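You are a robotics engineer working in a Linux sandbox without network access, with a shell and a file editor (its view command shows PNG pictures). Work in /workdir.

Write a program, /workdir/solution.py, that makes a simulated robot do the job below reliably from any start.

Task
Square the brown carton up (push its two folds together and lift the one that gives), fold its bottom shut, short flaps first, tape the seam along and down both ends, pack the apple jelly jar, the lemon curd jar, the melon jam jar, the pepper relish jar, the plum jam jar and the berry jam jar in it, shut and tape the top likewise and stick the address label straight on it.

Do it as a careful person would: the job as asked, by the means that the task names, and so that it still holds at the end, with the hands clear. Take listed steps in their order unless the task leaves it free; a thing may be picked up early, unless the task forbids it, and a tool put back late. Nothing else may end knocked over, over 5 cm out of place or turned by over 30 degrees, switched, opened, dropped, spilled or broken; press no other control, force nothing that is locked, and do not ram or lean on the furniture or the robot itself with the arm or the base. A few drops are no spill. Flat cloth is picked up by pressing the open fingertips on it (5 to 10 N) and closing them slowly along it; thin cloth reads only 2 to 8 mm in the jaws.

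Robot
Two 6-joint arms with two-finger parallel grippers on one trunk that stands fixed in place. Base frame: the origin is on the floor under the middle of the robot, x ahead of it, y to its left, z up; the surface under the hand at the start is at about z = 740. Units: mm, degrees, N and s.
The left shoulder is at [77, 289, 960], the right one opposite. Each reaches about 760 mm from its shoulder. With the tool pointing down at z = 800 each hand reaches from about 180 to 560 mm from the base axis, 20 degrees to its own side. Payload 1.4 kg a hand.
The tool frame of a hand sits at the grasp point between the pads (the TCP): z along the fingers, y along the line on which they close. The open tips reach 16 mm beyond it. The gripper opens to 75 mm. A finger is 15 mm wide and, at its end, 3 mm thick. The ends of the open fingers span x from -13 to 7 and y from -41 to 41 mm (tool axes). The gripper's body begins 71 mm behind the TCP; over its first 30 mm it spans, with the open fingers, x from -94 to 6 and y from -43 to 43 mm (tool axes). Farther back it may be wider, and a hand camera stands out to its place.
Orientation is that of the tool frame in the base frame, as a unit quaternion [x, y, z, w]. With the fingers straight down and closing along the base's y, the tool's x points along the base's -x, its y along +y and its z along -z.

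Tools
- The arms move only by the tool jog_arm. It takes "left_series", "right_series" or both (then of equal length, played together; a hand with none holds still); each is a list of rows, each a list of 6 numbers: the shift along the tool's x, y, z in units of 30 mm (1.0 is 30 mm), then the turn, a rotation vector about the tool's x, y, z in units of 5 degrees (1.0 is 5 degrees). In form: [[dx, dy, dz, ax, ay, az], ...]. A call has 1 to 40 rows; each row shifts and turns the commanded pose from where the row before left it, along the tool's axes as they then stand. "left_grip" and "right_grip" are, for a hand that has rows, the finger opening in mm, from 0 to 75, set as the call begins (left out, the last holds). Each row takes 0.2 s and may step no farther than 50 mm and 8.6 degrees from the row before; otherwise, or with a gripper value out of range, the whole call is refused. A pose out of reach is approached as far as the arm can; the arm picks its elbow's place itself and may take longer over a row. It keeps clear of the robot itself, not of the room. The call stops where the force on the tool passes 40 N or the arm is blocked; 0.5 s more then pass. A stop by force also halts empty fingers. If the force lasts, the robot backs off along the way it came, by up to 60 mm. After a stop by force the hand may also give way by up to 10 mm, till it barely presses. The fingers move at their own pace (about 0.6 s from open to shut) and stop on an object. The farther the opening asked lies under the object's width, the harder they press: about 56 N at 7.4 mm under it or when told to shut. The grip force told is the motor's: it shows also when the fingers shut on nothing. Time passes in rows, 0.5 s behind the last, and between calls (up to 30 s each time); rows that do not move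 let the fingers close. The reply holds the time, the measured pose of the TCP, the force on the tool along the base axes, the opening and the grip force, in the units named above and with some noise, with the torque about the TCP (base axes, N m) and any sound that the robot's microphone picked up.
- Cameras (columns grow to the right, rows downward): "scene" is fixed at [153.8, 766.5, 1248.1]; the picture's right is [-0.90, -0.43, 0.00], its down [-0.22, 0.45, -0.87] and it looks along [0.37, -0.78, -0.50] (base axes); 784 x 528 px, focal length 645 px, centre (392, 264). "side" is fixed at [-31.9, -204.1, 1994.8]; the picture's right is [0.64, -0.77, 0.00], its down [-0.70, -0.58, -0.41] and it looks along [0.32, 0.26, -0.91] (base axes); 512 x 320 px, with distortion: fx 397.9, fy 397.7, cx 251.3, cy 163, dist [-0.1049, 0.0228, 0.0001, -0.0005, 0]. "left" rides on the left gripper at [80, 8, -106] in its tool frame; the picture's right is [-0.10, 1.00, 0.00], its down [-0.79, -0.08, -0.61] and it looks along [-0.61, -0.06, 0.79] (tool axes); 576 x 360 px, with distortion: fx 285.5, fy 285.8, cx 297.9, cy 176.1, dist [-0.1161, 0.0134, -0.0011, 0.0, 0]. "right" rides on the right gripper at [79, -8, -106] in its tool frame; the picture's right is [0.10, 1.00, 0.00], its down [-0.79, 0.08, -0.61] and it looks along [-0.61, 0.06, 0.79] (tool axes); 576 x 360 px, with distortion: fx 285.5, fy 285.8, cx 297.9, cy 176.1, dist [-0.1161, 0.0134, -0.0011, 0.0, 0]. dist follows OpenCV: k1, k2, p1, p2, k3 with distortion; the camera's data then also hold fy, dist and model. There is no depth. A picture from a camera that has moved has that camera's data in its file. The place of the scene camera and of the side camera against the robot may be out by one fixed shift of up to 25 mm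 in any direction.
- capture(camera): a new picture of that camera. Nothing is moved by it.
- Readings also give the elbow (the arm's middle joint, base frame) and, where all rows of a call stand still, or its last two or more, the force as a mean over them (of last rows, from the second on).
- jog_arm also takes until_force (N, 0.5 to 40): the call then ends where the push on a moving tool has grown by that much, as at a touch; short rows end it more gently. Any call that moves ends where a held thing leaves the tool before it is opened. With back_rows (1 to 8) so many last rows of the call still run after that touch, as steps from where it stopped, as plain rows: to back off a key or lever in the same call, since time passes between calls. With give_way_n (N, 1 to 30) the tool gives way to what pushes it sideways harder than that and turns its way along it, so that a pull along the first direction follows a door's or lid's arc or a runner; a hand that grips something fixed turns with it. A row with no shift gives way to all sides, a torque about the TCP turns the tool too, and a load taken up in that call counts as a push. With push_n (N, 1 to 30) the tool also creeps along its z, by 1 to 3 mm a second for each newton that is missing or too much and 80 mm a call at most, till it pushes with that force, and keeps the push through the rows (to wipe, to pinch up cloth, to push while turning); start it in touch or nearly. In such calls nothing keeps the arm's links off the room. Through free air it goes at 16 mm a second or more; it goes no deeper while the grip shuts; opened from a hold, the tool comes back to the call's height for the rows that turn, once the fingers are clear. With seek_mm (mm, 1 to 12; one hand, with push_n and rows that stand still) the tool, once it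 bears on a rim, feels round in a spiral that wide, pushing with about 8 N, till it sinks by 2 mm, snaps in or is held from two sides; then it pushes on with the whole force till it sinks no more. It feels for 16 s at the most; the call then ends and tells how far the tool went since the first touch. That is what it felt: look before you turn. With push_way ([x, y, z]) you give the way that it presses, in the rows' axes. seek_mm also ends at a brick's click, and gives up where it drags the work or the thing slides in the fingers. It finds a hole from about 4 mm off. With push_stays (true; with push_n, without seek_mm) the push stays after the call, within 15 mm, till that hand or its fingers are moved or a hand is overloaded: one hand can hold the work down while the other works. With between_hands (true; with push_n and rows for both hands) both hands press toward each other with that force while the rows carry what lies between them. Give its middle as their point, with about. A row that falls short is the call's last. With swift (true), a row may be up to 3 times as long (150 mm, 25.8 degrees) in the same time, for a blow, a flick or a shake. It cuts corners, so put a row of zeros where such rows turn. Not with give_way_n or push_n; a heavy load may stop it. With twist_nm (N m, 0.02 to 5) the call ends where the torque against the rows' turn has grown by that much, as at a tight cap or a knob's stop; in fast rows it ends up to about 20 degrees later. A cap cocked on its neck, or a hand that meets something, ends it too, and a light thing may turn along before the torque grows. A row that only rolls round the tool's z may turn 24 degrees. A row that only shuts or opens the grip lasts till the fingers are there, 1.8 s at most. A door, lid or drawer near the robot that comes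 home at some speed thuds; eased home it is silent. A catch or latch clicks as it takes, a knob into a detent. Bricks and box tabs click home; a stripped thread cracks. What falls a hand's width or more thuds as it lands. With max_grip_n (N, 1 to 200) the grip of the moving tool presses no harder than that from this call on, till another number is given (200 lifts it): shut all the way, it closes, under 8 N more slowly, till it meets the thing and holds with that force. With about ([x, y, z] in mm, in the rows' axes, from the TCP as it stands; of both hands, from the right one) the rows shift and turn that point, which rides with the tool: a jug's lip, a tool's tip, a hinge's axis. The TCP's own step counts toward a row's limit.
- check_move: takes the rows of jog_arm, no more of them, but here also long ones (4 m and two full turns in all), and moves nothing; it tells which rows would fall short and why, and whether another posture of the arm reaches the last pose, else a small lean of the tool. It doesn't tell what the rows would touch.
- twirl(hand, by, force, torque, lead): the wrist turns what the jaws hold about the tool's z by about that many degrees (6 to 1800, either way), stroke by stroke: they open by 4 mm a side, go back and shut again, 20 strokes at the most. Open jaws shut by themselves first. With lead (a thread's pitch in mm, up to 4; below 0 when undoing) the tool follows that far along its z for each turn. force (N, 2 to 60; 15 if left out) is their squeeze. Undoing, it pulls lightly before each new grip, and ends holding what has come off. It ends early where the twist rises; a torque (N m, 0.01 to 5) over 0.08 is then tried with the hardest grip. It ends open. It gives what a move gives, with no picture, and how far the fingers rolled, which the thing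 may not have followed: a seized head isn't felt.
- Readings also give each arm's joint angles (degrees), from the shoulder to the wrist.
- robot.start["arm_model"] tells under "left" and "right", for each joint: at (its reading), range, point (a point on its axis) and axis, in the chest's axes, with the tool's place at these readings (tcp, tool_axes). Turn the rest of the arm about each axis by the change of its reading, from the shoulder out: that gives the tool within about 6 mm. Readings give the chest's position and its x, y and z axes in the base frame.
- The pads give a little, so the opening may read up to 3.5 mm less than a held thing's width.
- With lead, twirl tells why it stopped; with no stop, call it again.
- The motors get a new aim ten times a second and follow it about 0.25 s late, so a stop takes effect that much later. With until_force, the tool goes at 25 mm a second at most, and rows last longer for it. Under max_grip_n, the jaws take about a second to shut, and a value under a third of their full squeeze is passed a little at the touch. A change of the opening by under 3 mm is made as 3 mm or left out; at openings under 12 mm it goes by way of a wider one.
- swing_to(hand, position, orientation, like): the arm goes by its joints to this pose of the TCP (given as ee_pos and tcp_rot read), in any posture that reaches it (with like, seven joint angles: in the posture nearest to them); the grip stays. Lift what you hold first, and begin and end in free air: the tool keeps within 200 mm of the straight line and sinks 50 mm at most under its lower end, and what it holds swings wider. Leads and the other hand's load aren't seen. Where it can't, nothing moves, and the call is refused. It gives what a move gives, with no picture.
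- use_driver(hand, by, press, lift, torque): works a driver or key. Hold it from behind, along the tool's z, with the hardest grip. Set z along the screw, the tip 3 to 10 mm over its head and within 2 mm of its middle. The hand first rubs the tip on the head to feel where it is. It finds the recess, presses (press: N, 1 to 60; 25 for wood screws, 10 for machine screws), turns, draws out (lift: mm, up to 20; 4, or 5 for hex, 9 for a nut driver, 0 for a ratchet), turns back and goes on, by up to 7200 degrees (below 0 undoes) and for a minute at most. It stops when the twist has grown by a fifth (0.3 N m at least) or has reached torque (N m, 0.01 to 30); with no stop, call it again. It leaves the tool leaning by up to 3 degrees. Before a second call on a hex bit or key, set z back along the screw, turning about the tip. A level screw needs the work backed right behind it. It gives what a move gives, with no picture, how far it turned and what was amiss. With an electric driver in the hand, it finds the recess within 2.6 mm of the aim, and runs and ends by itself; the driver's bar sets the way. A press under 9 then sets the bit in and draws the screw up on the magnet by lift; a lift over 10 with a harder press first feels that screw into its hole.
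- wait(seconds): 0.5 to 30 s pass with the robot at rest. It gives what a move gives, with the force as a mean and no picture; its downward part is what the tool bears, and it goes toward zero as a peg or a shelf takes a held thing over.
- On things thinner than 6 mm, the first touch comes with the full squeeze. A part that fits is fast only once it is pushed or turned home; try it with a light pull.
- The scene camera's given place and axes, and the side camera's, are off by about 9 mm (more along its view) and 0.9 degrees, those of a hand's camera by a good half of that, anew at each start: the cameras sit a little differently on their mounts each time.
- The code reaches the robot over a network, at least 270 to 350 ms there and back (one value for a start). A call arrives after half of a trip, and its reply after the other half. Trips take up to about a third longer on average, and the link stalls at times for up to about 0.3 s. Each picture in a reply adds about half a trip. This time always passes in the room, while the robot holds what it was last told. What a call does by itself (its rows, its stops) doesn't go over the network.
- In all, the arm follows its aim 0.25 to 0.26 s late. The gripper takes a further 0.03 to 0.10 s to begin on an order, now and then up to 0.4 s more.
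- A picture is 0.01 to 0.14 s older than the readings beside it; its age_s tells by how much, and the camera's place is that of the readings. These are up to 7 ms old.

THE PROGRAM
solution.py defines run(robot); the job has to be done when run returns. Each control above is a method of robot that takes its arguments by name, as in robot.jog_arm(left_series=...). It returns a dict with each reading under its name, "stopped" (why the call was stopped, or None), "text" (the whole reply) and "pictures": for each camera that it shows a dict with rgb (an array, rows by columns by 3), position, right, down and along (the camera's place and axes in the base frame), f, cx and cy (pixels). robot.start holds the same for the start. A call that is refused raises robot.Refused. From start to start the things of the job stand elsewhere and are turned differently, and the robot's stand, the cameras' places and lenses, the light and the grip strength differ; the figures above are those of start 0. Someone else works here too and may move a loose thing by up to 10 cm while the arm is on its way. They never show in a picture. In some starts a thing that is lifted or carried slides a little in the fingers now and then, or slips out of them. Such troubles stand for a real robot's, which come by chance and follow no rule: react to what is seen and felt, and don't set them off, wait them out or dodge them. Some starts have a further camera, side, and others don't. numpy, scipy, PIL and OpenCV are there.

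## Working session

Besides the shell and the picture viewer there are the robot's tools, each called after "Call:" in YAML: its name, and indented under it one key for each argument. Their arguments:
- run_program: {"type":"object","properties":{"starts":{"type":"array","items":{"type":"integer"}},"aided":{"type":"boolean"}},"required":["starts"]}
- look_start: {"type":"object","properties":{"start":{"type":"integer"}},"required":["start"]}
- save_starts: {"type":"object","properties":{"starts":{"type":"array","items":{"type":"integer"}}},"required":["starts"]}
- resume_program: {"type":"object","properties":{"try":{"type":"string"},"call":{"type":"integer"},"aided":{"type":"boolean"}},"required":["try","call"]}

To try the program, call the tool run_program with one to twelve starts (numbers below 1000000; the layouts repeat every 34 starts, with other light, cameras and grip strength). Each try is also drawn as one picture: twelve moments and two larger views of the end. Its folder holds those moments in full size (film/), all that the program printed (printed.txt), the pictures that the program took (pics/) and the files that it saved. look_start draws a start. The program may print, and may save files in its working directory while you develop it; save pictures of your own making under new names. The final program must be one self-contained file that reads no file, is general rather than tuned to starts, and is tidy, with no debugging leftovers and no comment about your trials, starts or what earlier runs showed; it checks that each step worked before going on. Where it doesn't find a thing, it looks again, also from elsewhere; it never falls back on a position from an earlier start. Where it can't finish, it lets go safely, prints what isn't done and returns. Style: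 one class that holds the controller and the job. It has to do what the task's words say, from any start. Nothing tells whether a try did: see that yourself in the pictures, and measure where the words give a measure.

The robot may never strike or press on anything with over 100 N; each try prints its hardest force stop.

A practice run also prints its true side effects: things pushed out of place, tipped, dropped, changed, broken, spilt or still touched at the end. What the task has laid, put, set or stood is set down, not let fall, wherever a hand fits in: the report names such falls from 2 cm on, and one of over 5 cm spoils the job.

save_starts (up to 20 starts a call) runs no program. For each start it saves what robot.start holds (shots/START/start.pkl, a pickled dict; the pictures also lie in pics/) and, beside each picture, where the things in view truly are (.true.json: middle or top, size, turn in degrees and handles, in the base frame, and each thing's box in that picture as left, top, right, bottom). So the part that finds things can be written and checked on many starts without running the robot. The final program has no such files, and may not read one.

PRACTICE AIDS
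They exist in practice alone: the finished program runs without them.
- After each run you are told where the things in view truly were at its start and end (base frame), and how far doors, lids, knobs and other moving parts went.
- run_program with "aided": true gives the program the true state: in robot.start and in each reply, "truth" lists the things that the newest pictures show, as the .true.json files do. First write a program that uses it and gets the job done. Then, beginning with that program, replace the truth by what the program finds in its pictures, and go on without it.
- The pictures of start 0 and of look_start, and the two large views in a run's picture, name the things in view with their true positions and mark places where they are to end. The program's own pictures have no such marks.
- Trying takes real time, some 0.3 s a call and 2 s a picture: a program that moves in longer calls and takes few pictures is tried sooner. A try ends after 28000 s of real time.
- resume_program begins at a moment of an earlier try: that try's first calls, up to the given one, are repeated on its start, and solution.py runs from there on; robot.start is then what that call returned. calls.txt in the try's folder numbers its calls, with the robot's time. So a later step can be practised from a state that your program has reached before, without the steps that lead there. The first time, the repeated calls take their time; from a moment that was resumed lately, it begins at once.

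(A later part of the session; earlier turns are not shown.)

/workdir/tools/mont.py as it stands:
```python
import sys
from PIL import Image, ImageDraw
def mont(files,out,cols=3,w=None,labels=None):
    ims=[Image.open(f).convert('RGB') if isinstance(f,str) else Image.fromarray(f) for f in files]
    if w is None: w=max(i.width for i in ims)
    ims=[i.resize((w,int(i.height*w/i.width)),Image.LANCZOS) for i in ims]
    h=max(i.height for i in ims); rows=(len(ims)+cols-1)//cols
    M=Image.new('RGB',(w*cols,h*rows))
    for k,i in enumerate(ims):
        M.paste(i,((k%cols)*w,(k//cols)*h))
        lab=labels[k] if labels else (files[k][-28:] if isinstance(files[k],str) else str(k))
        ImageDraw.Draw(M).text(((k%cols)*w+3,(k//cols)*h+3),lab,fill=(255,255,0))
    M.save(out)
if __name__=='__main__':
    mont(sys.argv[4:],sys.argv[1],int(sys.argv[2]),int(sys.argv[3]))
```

View /workdir/tmp/m.png

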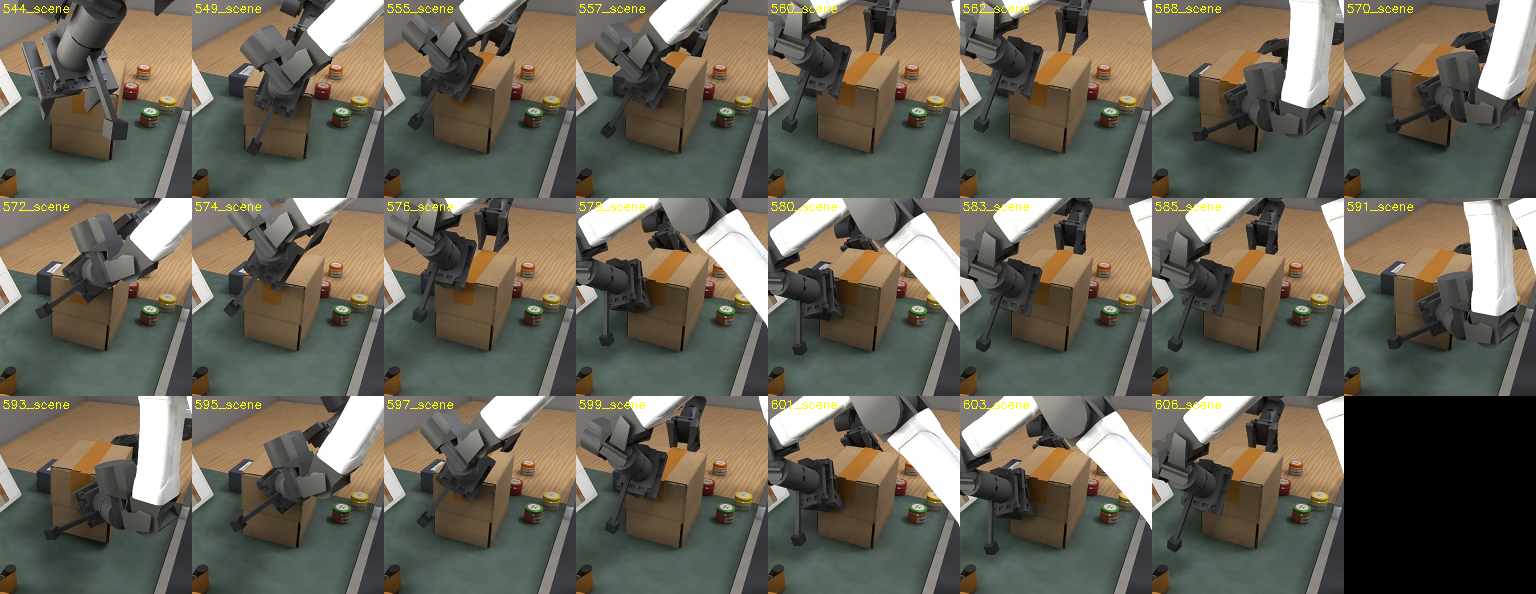

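```bash
cd /workdir; ls; cat solution.py; wc -l src/* dev.py exp1.py
```

```text
__pycache__
build.sh
dev.py
exp1.py
lib.py
packer.py
pics
runs
shots
solution.py
src
start0
tmp
tools
vis.py
import sys; sys.path.insert(0,'/workdir')
from exp1 import *
@safe
def run(robot):
    d=Dev(robot,'064_start0/nogun')
    for k,(b0,b1,up,zq,top) in enumerate(((15,15,0,866,880),(62,-28,0,819,902),(62,-28,20,814,872))):
        d.see('look',('scene','side')); c,e,n,a=boxof(d); e=unit(e*[1,1,0]); log(c,e,a)
        P=c-a*up
        log([margin(h,[sq(h,P,e,b0)]) for h in HANDS])
        d.move({h:[sq(h,P+Z*20,e,b0/2,off=35),sq(h,P,e,b0,off=20)] for h in HANDS},grip={L:40,R:40}); d.settle(L,R)
        d.move({h:[sq(h,P,e,b0,off=3),sq(h,P,e,b0,F=4.5)] for h in HANDS},step=4); d.see('squeeze'); log([(d.point(h)-P,force(d,h)) for h in HANDS])
        Q=vec(430,0,zq)
        def at(t,z,F=4.5):
            az=atan(e[1],e[0])*(1-t)-90*t; M=P*(1-t)+Q*t; M[2]=z
            return {h:[sq(h,M,rz(az)[:,0],b0+(b1-b0)*t,F=F)] for h in HANDS}
        for t,z in ((0,P[2]+20),(.2,top),(.45,top+5),(.7,top-10),(1,Q[2]+15),(1,Q[2]-4)):
            d.move(at(t,z),step=8,swing=3)
            if k or t==1: d.see((t,z)); log([force(d,h) for h in HANDS])
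        d.move(at(1,Q[2]-2,0),step=4); d.move({h:[sq(h,Q,-Y,b1,off=20),sq(h,Q+Z*30,-Y,0,off=40)] for h in HANDS},step=8); d.see('free'); d.mark(f'flip{k}')
  169 src/10_geometry.py
   11 src/20_model.py
   34 src/30_shapes.py
  169 src/40_motion.py
  112 dev.py
   71 exp1.py
  566 total
```

```bash
cd /workdir; cat src/10_geometry.py src/20_model.py src/30_shapes.py src/40_motion.py
```

```text
"""Erect a flat carton, tape its bottom, pack six jars in it, tape its top and label it."""
import re
from collections import namedtuple

import cv2
import numpy as np
from scipy import ndimage
from scipy.optimize import least_squares
from scipy.spatial.transform import Rotation

# ---------------------------------------------------------------- the robot (mm, degrees, N)

HANDS = ("left", "right")
SIDE = {"left": 1, "right": -1}
LOW = np.array([-148.0, -88, 2, -88, 2, -118])
HIGH = np.array([173.0, 118, 175, 88, 178, 118])
UPPER_ARM, WRIST_LINK = 264.0, 74.0
FOREARM = np.array([245.0, 0, 60])
HAND_OFFSET = np.array([44.0, 0, 166.3])
FLANGE = np.array([[0.0, 0, 1], [0, 1, 0], [-1, 0, 0]])
GIVE = np.degrees(1 / np.array([80.0, 80, 80, 10, 10, 10]))  # servo give, degrees per N m
FLEX = np.array([0.12, 0.12, 0.12, 0.2, 0.2, 0.2])  # give of the links, which the motors do not read
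FRICTION = np.array([0.35, 0.9, 1.0, 1.0, 0.65, 0.6])  # how far a joint rests short of its aim
PLAY = np.array([0.12, 0.2, 0.2, 0.1, 0.1, 0.08])  # how far a link trails its motor
LINK_MASS = (1.4, 1.0, 0.45, 0.4, 0.7)
TIP = np.array([-3.0, 0, 16])
DOWN = np.diag([-1.0, 1, -1])
X, Y, Z = np.eye(3)
NONE = np.zeros(3)

# A point of a path: the TCP's pose, and the force that the hand exerts at a point of the tool.
Way = namedtuple("Way", "p R force at", defaults=(NONE, TIP))


def vec(*values):
    return np.array(values, float)


def unit(v):
    v = np.asarray(v, float)
    return v / np.linalg.norm(v, axis=-1, keepdims=True)


def cross(a, b):
    return np.array([a[1] * b[2] - a[2] * b[1], a[2] * b[0] - a[0] * b[2], a[0] * b[1] - a[1] * b[0]])


def cos(angle):
    return np.cos(np.radians(angle))


def sin(angle):
    return np.sin(np.radians(angle))


def atan(y, x):
    return np.degrees(np.arctan2(y, x))


def wrap(angle, period=360):
    return (angle + period / 2) % period - period / 2


def rx(angle):
    c, s = cos(angle), sin(angle)
    return np.array([[1, 0, 0], [0, c, -s], [0, s, c]])


def ry(angle):
    c, s = cos(angle), sin(angle)
    return np.array([[c, 0, s], [0, 1, 0], [-s, 0, c]])


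def rz(angle):
    c, s = cos(angle), sin(angle)
    return np.array([[c, -s, 0], [s, c, 0], [0, 0, 1]])


def turn(rotation_vector):
    return cv2.Rodrigues(np.radians(np.asarray(rotation_vector, float)))[0]


def turn_of(R):
    return np.degrees(Rotation.from_matrix(R).as_rotvec())


def frame(z, y):
    """The axes whose z is given and whose y is as near as may be to the given one."""
    z = unit(z)
    y = unit(y - z * (z @ y))
    return np.column_stack([cross(y, z), y, z])


def place(point, R, force=NONE, at=TIP):
    """The way point that brings the tool's point `at` to `point`."""
    at = np.asarray(at, float)
    return Way(np.asarray(point, float) - R @ at, R, np.asarray(force, float), at)


def blend(a, b, t):
    """Between two way points, with the second one's tool point on a straight line."""
    R = a.R @ turn(turn_of(a.R.T @ b.R) * t)
    point = (1 - t) * (a.p + a.R @ b.at) + t * (b.p + b.R @ b.at)
    return place(point, R, (1 - t) * a.force + t * b.force, b.at)


def shoulder(hand):
    return vec(60, 300 * SIDE[hand], 960)


def chain(hand, q):
    """The TCP's pose, and a point on each joint's axis with that axis."""
    s = SIDE[hand]
    R1 = rz(-s * q[0])
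    p2 = shoulder(hand) + 20 * R1[:, 0]
    p3 = p2 + UPPER_ARM * (R1 @ ry(q[1]))[:, 2]
    p4 = p3 + R1 @ ry(q[1] + q[2] - 90) @ FOREARM
    R4 = R1 @ ry(q[1] + q[2] + q[3] - 90)
    p5 = p4 + WRIST_LINK * R4[:, 0]
    R5 = R4 @ rz(s * (q[4] - 90))
    R = R5 @ rx(-s * q[5]) @ FLANGE
    points = np.array([shoulder(hand), p2, p3, p4, p5, p5])
    axes = np.array([-s * Z, R1[:, 1], R1[:, 1], R1[:, 1], s * R4[:, 2], -s * R5[:, 0]])
    return p5 + R @ HAND_OFFSET, R, points, axes


def forward(hand, q):
    return chain(hand, q)[:2]


def inverse(hand, p, R):
    """Joint angles for a pose, and how many degrees are left to the nearest limit."""
    s = SIDE[hand]
    w = p - R @ HAND_OFFSET - shoulder(hand)
    azimuth = atan(w[1], w[0])
    R1 = rz(azimuth)
    z = R1.T @ R[:, 2]
    yaw = np.degrees(np.arcsin(np.clip(z[1], -1, 1)))
    pitch = wrap(atan(-z[2], z[0]) - 60) + 60
    out = np.hypot(w[0], w[1]) - 20 - WRIST_LINK * cos(pitch)
    up = w[2] + WRIST_LINK * sin(pitch)
    a, b = UPPER_ARM, np.linalg.norm(FOREARM)
    beyond = np.hypot(out, up) - a - b
    d = np.clip(np.hypot(out, up), 20, a + b - 1e-6)
    q2 = atan(out, up) - np.degrees(np.arccos(np.clip((a * a + d * d - b * b) / (2 * a * d), -1, 1)))
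    bend = 180 - np.degrees(np.arccos(np.clip((a * a + b * b - d * d) / (2 * a * b), -1, 1)))
    q3 = bend + atan(FOREARM[2], FOREARM[0])
    M = (R1 @ ry(pitch) @ rz(yaw)).T @ R @ FLANGE.T
    q = vec(-s * azimuth, q2, q3, pitch - q2 - q3 + 90, 90 + s * yaw, -s * atan(M[2, 1], M[1, 1]))
    stretch = (bend - 10) / 2 if beyond < 0 else -5 - beyond
    return q, min((q - LOW).min(), (HIGH - q).min(), stretch)


def torques(hand, q, force, at):
    """Joint torques (N m) with which the arm exerts a force at a point of its tool."""
    p, R, points, axes = chain(hand, q)
    return (np.cross(p + R @ at - points, force) * axes).sum(1) / 1000


def weight_torques(hand, q):
    """Joint torques (N m) that the arm's own weight puts on it."""
    _, R, points, axes = chain(hand, q)
    middles = (points[1:4] + points[2:5]) / 2
    centres = np.vstack([middles, points[4], points[4] + R @ vec(5, 0, 70)])
    arms = centres[None] - points[:, None]
    moments = arms[..., 0] * axes[:, 1:2] - arms[..., 1] * axes[:, 0:1]
    return (np.triu(np.ones((6, 6)))[:, 1:] * moments) @ LINK_MASS * 9.81e-3


# What a start leaves unknown about an arm: its joints' zeros, their sag under the arm's weight,
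# their play, the place of its foot, and how its camera sits.
OFFSET, SAG, SLACK, BASE, MOUNT = slice(0, 6), slice(6, 12), slice(12, 18), slice(18, 21), slice(21, 27)
ERROR_SPREAD = np.r_[[1.5] * 6, 0.01, 0.12, 0.15, 0.6, 0.6, 0.01, [0.15] * 6, [6.0] * 3, [7.0] * 3, [0.7] * 3]


def true_pose(hand, q, sense, weight, error):
    p, R = forward(hand, q + error[OFFSET] + error[SAG] * weight - (PLAY + error[SLACK]) * sense)
    return p + error[BASE], R


def hand_balls(hand, opening):
    """Balls (x, y, z, radius) that fill the fingers, the gripper and the camera, in tool axes."""
    finger = [(-3, 1, 9, 8), (-5, 4, -10, 11), (-9, 8, -33, 15), (-33, 7, -44, 13),
              (-12, 18, -64, 19), (-44, 18, -66, 19), (-74, 18, -68, 19)]
    balls = [(x, s * (opening / 2 + y), z, r) for x, y, z, r in finger for s in (-1, 1)]
    balls += [(x, y, -87, 21) for x in (-14, -44, -74) for y in (-24, 24)]
    side = 8 * SIDE[hand]
    return np.array(balls + [(-44, 0, -120, 32), (-44, 0, -160, 34), (12, side, -135, 14),
                             (45, side, -128, 12), (80, side, -115, 20)], float)


def moved(balls, p, R):
    return np.column_stack([p + balls[:, :3] @ R.T, balls[:, 3]])


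def arm_balls(hand, q, balls):
    """The hand's balls and the arm's in the base frame."""
    p, R, points, axes = chain(hand, q)
    links = [points[4] + SIDE[hand] * axes[4] * 50, points[3], (points[3] + points[4]) / 2]
    links += list(np.linspace(points[3], points[2], 7)[1:]) + list(np.linspace(points[2], points[1], 6)[1:-1])
    return np.vstack([moved(balls, p, R), np.column_stack([links, np.full(len(links), 37.0)])])


def gap(a, b):
    """The least distance between two sets of balls."""
    return (np.linalg.norm(a[:, None, :3] - b[:, :3], axis=2) - a[:, None, 3] - b[:, 3]).min()


def block_gap(balls, centre, axes, half):
    """The least distance between balls and a block."""
    out = np.abs((balls[:, :3] - centre) @ axes) - half
    return (np.linalg.norm(np.maximum(out, 0), axis=1) + np.minimum(out.max(1), 0) - balls[:, 3]).min()


class Packer:
    """The controller of both arms and the packing job."""

    class Failed(Exception):
        """A step that could not be done."""

    def __init__(self, robot):
        self.robot = robot
        self.reading = robot.start
        self.error = {h: np.zeros(len(ERROR_SPREAD)) for h in HANDS}
        self.load = {h: (0.0, NONE) for h in HANDS}
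        self.sense = {h: np.zeros(6) for h in HANDS}
        self.trim = {h: np.zeros(6) for h in HANDS}
        self.holding = None
        self.aim, self.meant, self.way = {}, {}, {}
        for hand in HANDS:
            self.resync(hand)

    # ------------------------------------------------------------ where the hands are

    def joints(self, hand):
        R = Rotation.from_quat(self.reading[hand + "_tcp_rot"]).as_matrix()
        return inverse(hand, np.array(self.reading[hand + "_ee_pos"]), R)[0]

    def opening(self, hand):
        return self.reading[hand + "_opening"]

    def burden(self, hand, q, force=NONE, at=TIP):
        """Joint torques for what the hand carries and for the force that it exerts."""
        weight, centre = self.load[hand]
        return torques(hand, q, weight * Z, centre) + torques(hand, q, force, at)

    def pose(self, hand):
        """The TCP's true pose, as far as it is known."""
        q, way = self.joints(hand), self.way.get(hand)
        effort = self.burden(hand, q, way.force, way.at) if way else np.zeros(6)
        return true_pose(hand, q - FLEX * effort, self.sense[hand], weight_torques(hand, q), self.error[hand])

    def point(self, hand, at=TIP):
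        p, R = self.pose(hand)
        return p + R @ at

    def resync(self, hand):
        """After a call that fell short the arm's aim is where it stands."""
        self.aim[hand] = self.meant[hand] = self.joints(hand)
        self.trim[hand] = np.zeros(6)
        self.way.pop(hand, None)
        self.way[hand] = Way(*self.pose(hand))

    def solve(self, hand, way):
        """The joint readings at which the hand truly is at a way point, and their margin."""
        error = self.error[hand]
        q, margin = inverse(hand, way.p - error[BASE], way.R)
        q = q - error[OFFSET] - error[SAG] * weight_torques(hand, q)
        return q + FLEX * self.burden(hand, q, way.force, way.at), margin

    # ------------------------------------------------------------ moving

    def aims_along(self, hand, ways):
        """Joint aims that make up for the arm's give and friction along a path."""
        aims = []
        for way in ways:
            q, _ = self.solve(hand, way)
            step = (q - self.meant[hand]) / 0.25
            self.sense[hand] = np.clip(self.sense[hand] + step, -1, 1)
            self.meant[hand], self.way[hand] = q, way
            lead = GIVE * self.burden(hand, q, way.force, way.at) + (FRICTION + PLAY) * self.sense[hand]
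            aims.append(np.clip(q + lead + self.trim[hand], LOW + 0.5, HIGH - 0.5))
        return aims

    def rows(self, hand, start, aims):
        p, R = forward(hand, start)
        rows = []
        for q in aims:
            p1, R1 = forward(hand, q)
            rows.append(np.r_[R.T @ (p1 - p) / 30, turn_of(R.T @ R1) / 5])
            p, R = p1, R1
        return np.array(rows)

    def play(self, aims, grip=None, rest=1, creep=None, **options):
        """Run series of joint aims; False where the robot stopped short. With creep no call goes
        farther than that, so that a hand may bear on something that does not yield."""
        series = {h: [self.aim[h]] for h in aims}
        travel = [0.0]
        for k in range(max(len(a) for a in aims.values()) + rest):
            goal = {h: a[min(k, len(a) - 1)] for h, a in aims.items()}
            sizes = np.array([self.rows(h, series[h][-1], [goal[h]])[0] for h in aims])
            shift, swing = np.linalg.norm(sizes.reshape(-1, 2, 3), axis=2).max(0) * (30, 5)
            count = 1 + int(max(shift / (creep / 2 if creep else 45), swing / 8))
            travel += [max(shift, 2.5 * swing) / count] * count
            for h in aims:
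                series[h] += list(np.linspace(series[h][-1], goal[h], count + 1)[1:])
        first = 1
        while first < len(travel):
            count = int(np.clip((np.cumsum(travel[first:]) <= (creep or np.inf)).sum(), 1, 40))
            call = dict(options)
            for h in aims:
                part = series[h][first:first + count]
                call[h + "_series"] = self.rows(h, self.aim[h], part).tolist()
                if grip and h in grip:
                    call[h + "_grip"] = float(grip[h])
                self.aim[h] = part[-1]
            self.reading = self.robot.jog_arm(**call)
            why = self.reading["stopped"] or ""
            if "held thing left" in why and not self.holding:
                first += int(re.search(r"row (\d+)", why)[1]) - 1
                self.aim.update({h: self.joints(h) for h in aims})
                return self.play({h: series[h][first:] for h in aims}, grip, 0, creep, **options)
            if why or "out of reach" in self.reading["text"]:
                for h in aims:
                    self.resync(h)
                return False
            first += count
        return True

    def move(self, paths, step=20, swing=5, **options):
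        """Take one hand or both along straight pieces through way points, in step."""
        fine = {h: [self.way[h]] for h in paths}
        for k in range(max(len(p) for p in paths.values())):
            legs = {h: (fine[h][-1], p[min(k, len(p) - 1)]) for h, p in paths.items()}
            count = 1 + int(max(max(np.linalg.norm(b.p - a.p) / step,
                                    np.linalg.norm(turn_of(a.R.T @ b.R)) / swing,
                                    np.linalg.norm(b.force - a.force) / 3) for a, b in legs.values()))
            for h, (a, b) in legs.items():
                fine[h] += [blend(a, b, (i + 1) / count) for i in range(count)]
        return self.play({h: self.aims_along(h, fine[h][1:]) for h in paths}, **options)

    def swing(self, goals, **options):
        """Take one hand or both to way points by their joints."""
        ends = {h: (inverse(h, *self.way[h][:2])[0], inverse(h, *w[:2])[0]) for h, w in goals.items()}
        count = 1 + int(max(np.abs(b - a) @ vec(1, 1, 1, 0.6, 0.6, 0.6) for a, b in ends.values()) / 8)
        ways = {h: [Way(*forward(h, q)) for q in np.linspace(a, b, count + 1)[1:-1]] + [goals[h]]
                for h, (a, b) in ends.items()}
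        return self.play({h: self.aims_along(h, ways[h]) for h in goals}, **options)

    def settle(self, *hands, tries=2, within=1.5):
        """Bring hands in free air the last millimetres to their way points."""
        for _ in range(tries):
            aims = {}
            for h in hands:
                way, q = self.way[h], self.joints(h)
                p, R = self.pose(h)
                if np.linalg.norm(p + R @ way.at - way.p - way.R @ way.at) < within:
                    continue
                short = np.clip(self.meant[h] + PLAY * self.sense[h] - q, -5, 5)
                short[np.abs(short) < 0.12] = 0
                sense = np.where(short == 0, self.sense[h], np.sign(short))
                self.trim[h] = np.clip(self.trim[h] + 0.4 * short, -3, 3)
                aims[h] = [self.aim[h] + short + 0.8 * FRICTION * (sense - self.sense[h])]
                self.sense[h] = sense
            if not aims:
                break
            self.play(aims, rest=2)

    def go(self, hand, *ways, grip=None, exact=False, **options):
        done = self.move({hand: ways}, grip=None if grip is None else {hand: grip},
                         rest=2 if exact else 1, **options)
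        if done and exact:
            self.settle(hand)
        return done

    def grip(self, hand, opening, **options):
        self.play({hand: [self.aim[hand]]}, grip={hand: opening}, rest=3, **options)
        return self.opening(hand)

    def shifted(self, hand, by, force=NONE):
        way = self.way[hand]
        return Way(way.p + by, way.R, np.asarray(force, float), way.at)
```

```bash
cd /workdir; cat dev.py exp1.py; cat tools/last.sh
```

```text
import sys,glob,pickle,os; sys.path.insert(0,'/workdir')
from packer import *
import packer
np.set_printoptions(precision=1,suppress=True,linewidth=200)
LOG=None
def log(*a):
    global LOG
    if LOG is None: LOG=open('log.txt','w')
    print(*a,file=LOG,flush=True)
def gunR(az,lam):
    m=rz(az)[:,0]; gx=-(Z*cos(lam)+m*sin(lam)); gy=-m*cos(lam)+Z*sin(lam)
    return np.column_stack([gx,gy,cross(gx,gy)])
def gun_true(T,R0):
    t=T['red tape gun']; c=np.array(t['centre']); hd=np.array(t['handles'][0])-c
    def res(w):
        R=turn(w)@R0; a=t['yaw']
        return np.r_[R@[-93.8,-16.9,0]-hd,(np.degrees(np.arccos(R[2,2]))-t['tilt'])*1.5,(R[1,0]*cos(a)-R[0,0]*sin(a))*100,w/50]
    R=turn(least_squares(res,np.zeros(3),diff_step=None,x_scale=1).x)@R0
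    return c+R@[141.5,-50.5,0],R
class Counter:
    def __init__(s,robot): s.r=robot; s.n=0
    def __getattr__(s,k):
        
        if k=='spy': return None
        f=getattr(s.r,k)
        if k in('start','Refused'): return f
        def g(*a,**kw):
            s.n+=1; r=f(*a,**kw)
            if k=='jog_arm' and getattr(s,'spy',None): s.spy(kw,r)
            return r
        return g
class Abort(Exception): pass
def safe(f):
    def run(robot):
        try: f(robot)
        except Abort: pass
    return run
class Dev(Packer):
    verbose=False; strict=True; holding=None
    def __init__(s,robot,state=None):
        robot=Counter(robot); s.T={}
        if state:
            s.__dict__.update(pickle.load(open('/workdir/runs/'+state+'.state','rb'))); robot.n=s.calls; s.robot=robot
            if 'left_ee_pos' in robot.start:
                log('resumed',state,'drift',[np.array(robot.start[h+'_ee_pos'])-s.reading[h+'_ee_pos'] for h in HANDS])
        else: super().__init__(robot)
    def spy(s,kw,r):
        s.reading=r
        for h in HANDS:
            if h+'_series' in kw:
                q=s.joints(h); p0,R0=forward(h,s.aim[h]); p1,R1=forward(h,q); rows=np.array(kw[h+'_series'])
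                log('   ',s.robot.n,h[0],len(rows),'cmd',round(np.linalg.norm(rows[:,:3].sum(0))*30),'lag',round(np.linalg.norm(p0-p1)),round(np.linalg.norm(turn_of(R0.T@R1))),s.aim[h]-q,'p',p1,'F',np.array(r[h+'_ft_force']),r['clock'])
    def mark(s,name):
        s.reading=s.robot.wait(seconds=0.5); s.calls=s.robot.n; s.reading={k:v for k,v in s.reading.items() if k not in('pictures','truth')}
        pickle.dump({k:v for k,v in s.__dict__.items() if k!='robot'},open(name+'.state','wb')); log('MARK',name,'call',s.calls,'t',s.reading['clock'])
    def play(s,aims,*a,**k):
        w={h:s.way[h] for h in aims}; ok=super().play(aims,*a,**k)
        ex=[l for l in s.reading['text'].split('\n') if l and not l.startswith(('clock','left_','right_','chest','left joints','right joints','stops so far','stopped in'))]
        if s.verbose:
            for h in aims: log(f"  t={s.reading['clock']} {h[0]} at={s.point(h,w[h].at)} err={s.point(h,w[h].at)-w[h].p-w[h].R@w[h].at} F={np.array(s.reading[h+'_ft_force'])} op={s.opening(h)}")
        if ex or not ok: log('   !!',s.robot.n,(s.reading['stopped'] or '')[:90],ex)
        if not ok and s.strict and not k.get('until_force'): s.see('ABORT'); raise Abort()
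        return ok
    def solve(s,h,w):
        q,m=super().solve(h,w)
        if m<0 and s.robot.n!=getattr(s,'_w',0): s._w=s.robot.n; log('   UNREACH',h,w.p,q,round(m))
        return q,m
    def cap(s,*cs):
        for c in cs:
            r=s.robot.capture(camera=c); s.pic=r['pictures'][c]
            for t in r.get('truth',[]): s.T[t['name']]=dict(t,fresh=True)
    def see(s,tag='',cams=('scene',)):
        for t in s.T.values(): t['fresh']=False
        s.cap(*cams); o=[]
        for k,t in sorted(s.T.items()):
            if not t['fresh']: continue
            if 'carton' in k and 'leaflet' not in k:
                n=''.join(w[0] for w in k[13:].split())
                if 'now' in t: o.append(f"{n}={t['now']:.0f}")
                elif not n: o.append(f"root={t['centre']} yaw={t['yaw']} tilt={t['tilt']}")
                elif n!='i': o.append(str(t))
            elif not any(w in k for w in('jar','label','gun','leaflet')): o.append(str(t))
        log('T',tag,*o)
    def start0(s):
        s.error['left'][OFFSET]=[.38,.26,.28,.16,-.11,-.98]; s.error['left'][SAG]=[0,0,.28,.07,.2,0]; s.error['left'][BASE]=[13.8,6.4,10.8]
        s.error['right'][OFFSET]=[.03,.16,.97,-.86,.33,-2.1]; s.error['right'][SAG]=[0,0,-.13,.35,.76,0]
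        for h in HANDS: s.resync(h)
def parts(th,fl):
    e,n,a=np.eye(3); s=cos(th)*e+sin(th)*n; si=sin(th)*e-cos(th)*n
    W={'front':(105*e,n,89,51.5),'back':(105*e+150*s,-n,89,51.5),'left':(75*s,si,85,47.5),'right':(210*e+75*s,-si,85,47.5)}
    o={}
    for k,(c,inn,far,h) in W.items():
        o['brown carton'+('' if k=='front' else f' {k} wall')]=c
        for end,sg in(('bottom',1),('top',-1)):
            nm=f'brown carton {k} {end} flap'; f=fl.get(nm,0); o[nm]=c+sg*a*(h+(far-h)*cos(f))+inn*(far-h)*sin(f)
    return o
def tube(T):
    """origin (corner A, mid height), frame (e,n,a), theta from fresh truth"""
    F={k:t for k,t in T.items() if t['fresh']}
    th=[t['now'] if 'back' not in k else 180-t['now'] for k,t in F.items() if k.endswith(' wall')]; th=np.mean(th)
    P=parts(th,{k:t['now'] for k,t in F.items() if 'flap' in k}); ks=[k for k in P if k in F]
    A=np.array([P[k] for k in ks]); B=np.array([F[k]['centre'] for k in ks],float)
    R=Rotation.align_vectors(B-B.mean(0),A-A.mean(0))[0].as_matrix(); o=B.mean(0)-R@A.mean(0)
    return o,R,th
def margin(h,ways): return round(min(inverse(h,w.p,w.R)[1] for w in ways))
def fresh(robot):
    r=robot.wait(seconds=0.5)
    for h in HANDS: r=robot.swing_to(hand=h,position=r[h+'_ee_pos'],orientation=r[h+'_tcp_rot']) if not globals().__setitem__('_a'+h,(r[h+'_ee_pos'],r[h+'_tcp_rot'])) else 0
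    d=Dev(robot); d.reading=r; d.start0(); d.error['left'][BASE][2]=2.
    for h in HANDS:
        p,q=globals()['_a'+h]; d.aim[h]=inverse(h,np.array(p),Rotation.from_quat(q).as_matrix())[0]
    return d
from dev import *
L,R=HANDS
def tl(h,t,x=380): return rx(-SIDE[h]*t)@ry(-np.interp(x,[400,520],[0,25]))@DOWN
def feel(d,hands,force,tries=3):
    """press with force, re-anchoring on the measured point"""
    for i in range(tries):
        ws={}
        for h in hands:
            w=d.way[h]; f=np.array(force[h],float); u=unit(f); p=w.p+w.R@w.at
            ws[h]=[place(p+u*((d.point(h,w.at)-p)@u),w.R,f,w.at)]
        d.move(ws)
    return {h:d.point(h,d.way[h].at) for h in hands}
def opencarton(d,x,yA):
    y={L:yA,R:yA-360}; O={h:tl(h,18,x) for h in HANDS}
    d.swing({h:place([x,y[h]+SIDE[h]*14,815],O[h]) for h in HANDS},grip={L:0,R:0})
    d.move({h:[place([x,y[h]+SIDE[h]*14,755],O[h])] for h in HANDS},step=12); d.settle(L,R)
    d.move({h:[place([x,y[h]+SIDE[h]*14,740],O[h],[0,0,-3])] for h in HANDS},step=5)
    P=feel(d,HANDS,{h:[0,0,-3] for h in HANDS},2)
    for h in HANDS: d.error[h][BASE][2]+=740-P[h][2]; log(d.error[h][BASE])
    d.move({h:[place([x,y[h]+SIDE[h]*14,744],O[h]),place([x,y[h]+SIDE[h]*2,743],O[h],[0,-SIDE[h]*4,0])] for h in HANDS},step=4)
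    P=feel(d,HANDS,{h:[0,-SIDE[h]*5,0] for h in HANDS},1); y0={h:P[h][1] for h in HANDS}; log(y0)
    def at(th,F):
        s=np.interp(th,[55,90],[0,70]); t=np.interp(th,[60,90],[18,34]); up=np.interp(th,[45,58],[0,12])
        return {L:[place([x,y0[L]-s-up*cos(th)/max(sin(th),.5),743+up],tl(L,t,x),[0,-F,0])],R:[place([x,y0[R]-s+150*(1-cos(th)),743+148*sin(th)-np.interp(th,[50,90],[0,14])],tl(R,np.interp(th,[50,90],[18,28]),x),[0,F,0])]}
    for F,th in ((11.5,0),(11.5,10),(10,20),(6,35),(4,50),(3,58),(3,70),(3,80),(3,94)): d.move(at(th,F),step=5); th>15 and d.see(th)
    w=d.way[R]; p=w.p+w.R@TIP
    d.move({R:[place(p+[0,-45,-5],w.R),place(p+[0,-110,-25],w.R),place(p+[0,-150,-25],w.R),place(p+[0,-150,60],w.R)],L:[d.shifted(L,[0,0,0]),d.shifted(L,[0,0,0]),d.shifted(L,[0,30,10]),d.shifted(L,[0,60,80])]},step=5); d.see('free')
def jarR(h,P,tilt,roll=0):
    v=P-shoulder(h); return rz(atan(v[1],v[0]))@ry(-tilt)@DOWN@rz(roll)
def movejar(d,h,P,Q,tilt,roll=0):
    P=vec(*P[:2],764); Q=vec(*Q[:2],766); O=jarR(h,P,tilt,roll); O2=jarR(h,Q,tilt,roll); at=vec(-3,0,4)
    d.swing({h:place(P+Z*80,O,at=at)},grip={h:75}); d.go(h,place(P+Z*45,O,at=at),exact=True); d.go(h,place(P,O,at=at),step=10)
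    log('jar',d.grip(h,40),d.reading[h+'_grasp_force']); d.holding=h; f0=np.array(d.reading[h+'_ft_force'])
    d.load[h]=(1.2,at); d.go(h,place(P+Z*80,O,at=at)); log(f0,d.reading[h+'_ft_force'],d.pose(h)[0]-d.way[h].p)
    d.swing({h:place(Q+Z*80,O2,at=at)}); d.go(h,place(Q+Z*15,O2,at=at)); d.load[h]=(0,at); d.go(h,place(Q-Z*3,O2,at=at),step=5); d.holding=None
    d.grip(h,75); d.go(h,place(Q+Z*80,O2,at=at))
def lean(az,t,roll=0): return rz(az)@ry(-t)@DOWN@rz(roll)
def force(d,h):
    "force at the tool point from the servo lag"
    q=d.joints(h); tau=(d.aim[h]-q-FRICTION*d.sense[h])/GIVE; at=d.way[h].at
    J=np.array([torques(h,q,f,at) for f in np.eye(3)]).T; W=GIVE/FRICTION
    return np.linalg.lstsq(J*W[:,None],tau*W,rcond=None)[0]
def aimed(az,t,x):
    "tool z tilted t toward az, tool x as near as may be to x"
    z=rz(az)@ry(-t)@(-Z); return frame(z,cross(z,x))
def boxof(d):
    o,F,th=tube(d.T); e,n,a=F.T; s=cos(th)*e+sin(th)*n
    return o+105*e+75*s,e,n,a
CORE=vec(-3,0,13)
def flapway(c,out,a,half,h,phi,O,r=62,side=NONE,F=0,off=0):
    "tip on the outer face of the flap hinged at c+out*half+a*h"
    u=a*cos(phi)-out*sin(phi); w=-out*cos(phi)-a*sin(phi)
    return place(c+out*half+a*h+side+u*r-w*(9+off),O,w*F,at=CORE)
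def gunway(d,h,p,az,lam,F=NONE): return place(p,gunR(az,lam)@d.gunR.T,F,d.roller)
def gunlog(d,h,c,e,n,a):
    p,O=d.pose(h); t=d.T.get('red tape gun'); r=d.point(h,d.roller)-c; s=f'      roller {np.array([-r@e,r@n,r@a])} F {force(d,h)}'
    if t and t['fresh']:
        q,G=gun_true(d.T,O@d.gunR); r=q-c; s+=f' true {np.array([-r@e,r@n,r@a])} lam {atan(G[:,0]@e,-G[:,0]@a):.0f} side {G[:,0]@n*57:.0f} op {d.opening(h)}'
    log(s)
def gunfix(d,h):
    "aided: take the true grasp"
    d.cap('scene'); p,O=d.pose(h); q,G=gun_true(d.T,O@d.gunR); w=d.way[h]; d.roller=O.T@(q-p); d.gunR=O.T@G; d.way[h]=w._replace(at=d.roller)
def lean_on(d,h,way,tries=1,step=4):
    "go to a way point and take the depth along its force from where the hand is"
    d.go(h,way,step=step)
    for _ in range(tries):
        u=unit(way.force); dep=(d.point(h,way.at)-way.p-way.R@way.at)@u; way=way._replace(p=way.p+u*dep); d.go(h,way,step=step)
    return way
def sq(h,P,e,beta,al=35,F=0,off=0):
    n=cross(Z,e); u=-Z*cos(beta)+n*sin(beta); i=e*SIDE[h]; z=i*cos(al)+u*sin(al); x=-i*sin(al)+u*cos(al)
    return place(P-i*(109+off),np.column_stack([x,cross(z,x),z]),i*F,at=vec(-5,0,17))
#!/bin/bash
# usage: last.sh cam cols width [first n]
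R=$(ls -dt /workdir/runs/* | head -1); echo $R
[ -n "$NOLOG" ] || cut -c1-${W:-210} $R/log.txt
[ -n "$1" ] && python3 /workdir/tools/mont.py /workdir/tmp/m.png $2 $3 $(ls $R/pics/*_$1.png | grep -v /000_ | tail -${4:-16})
```

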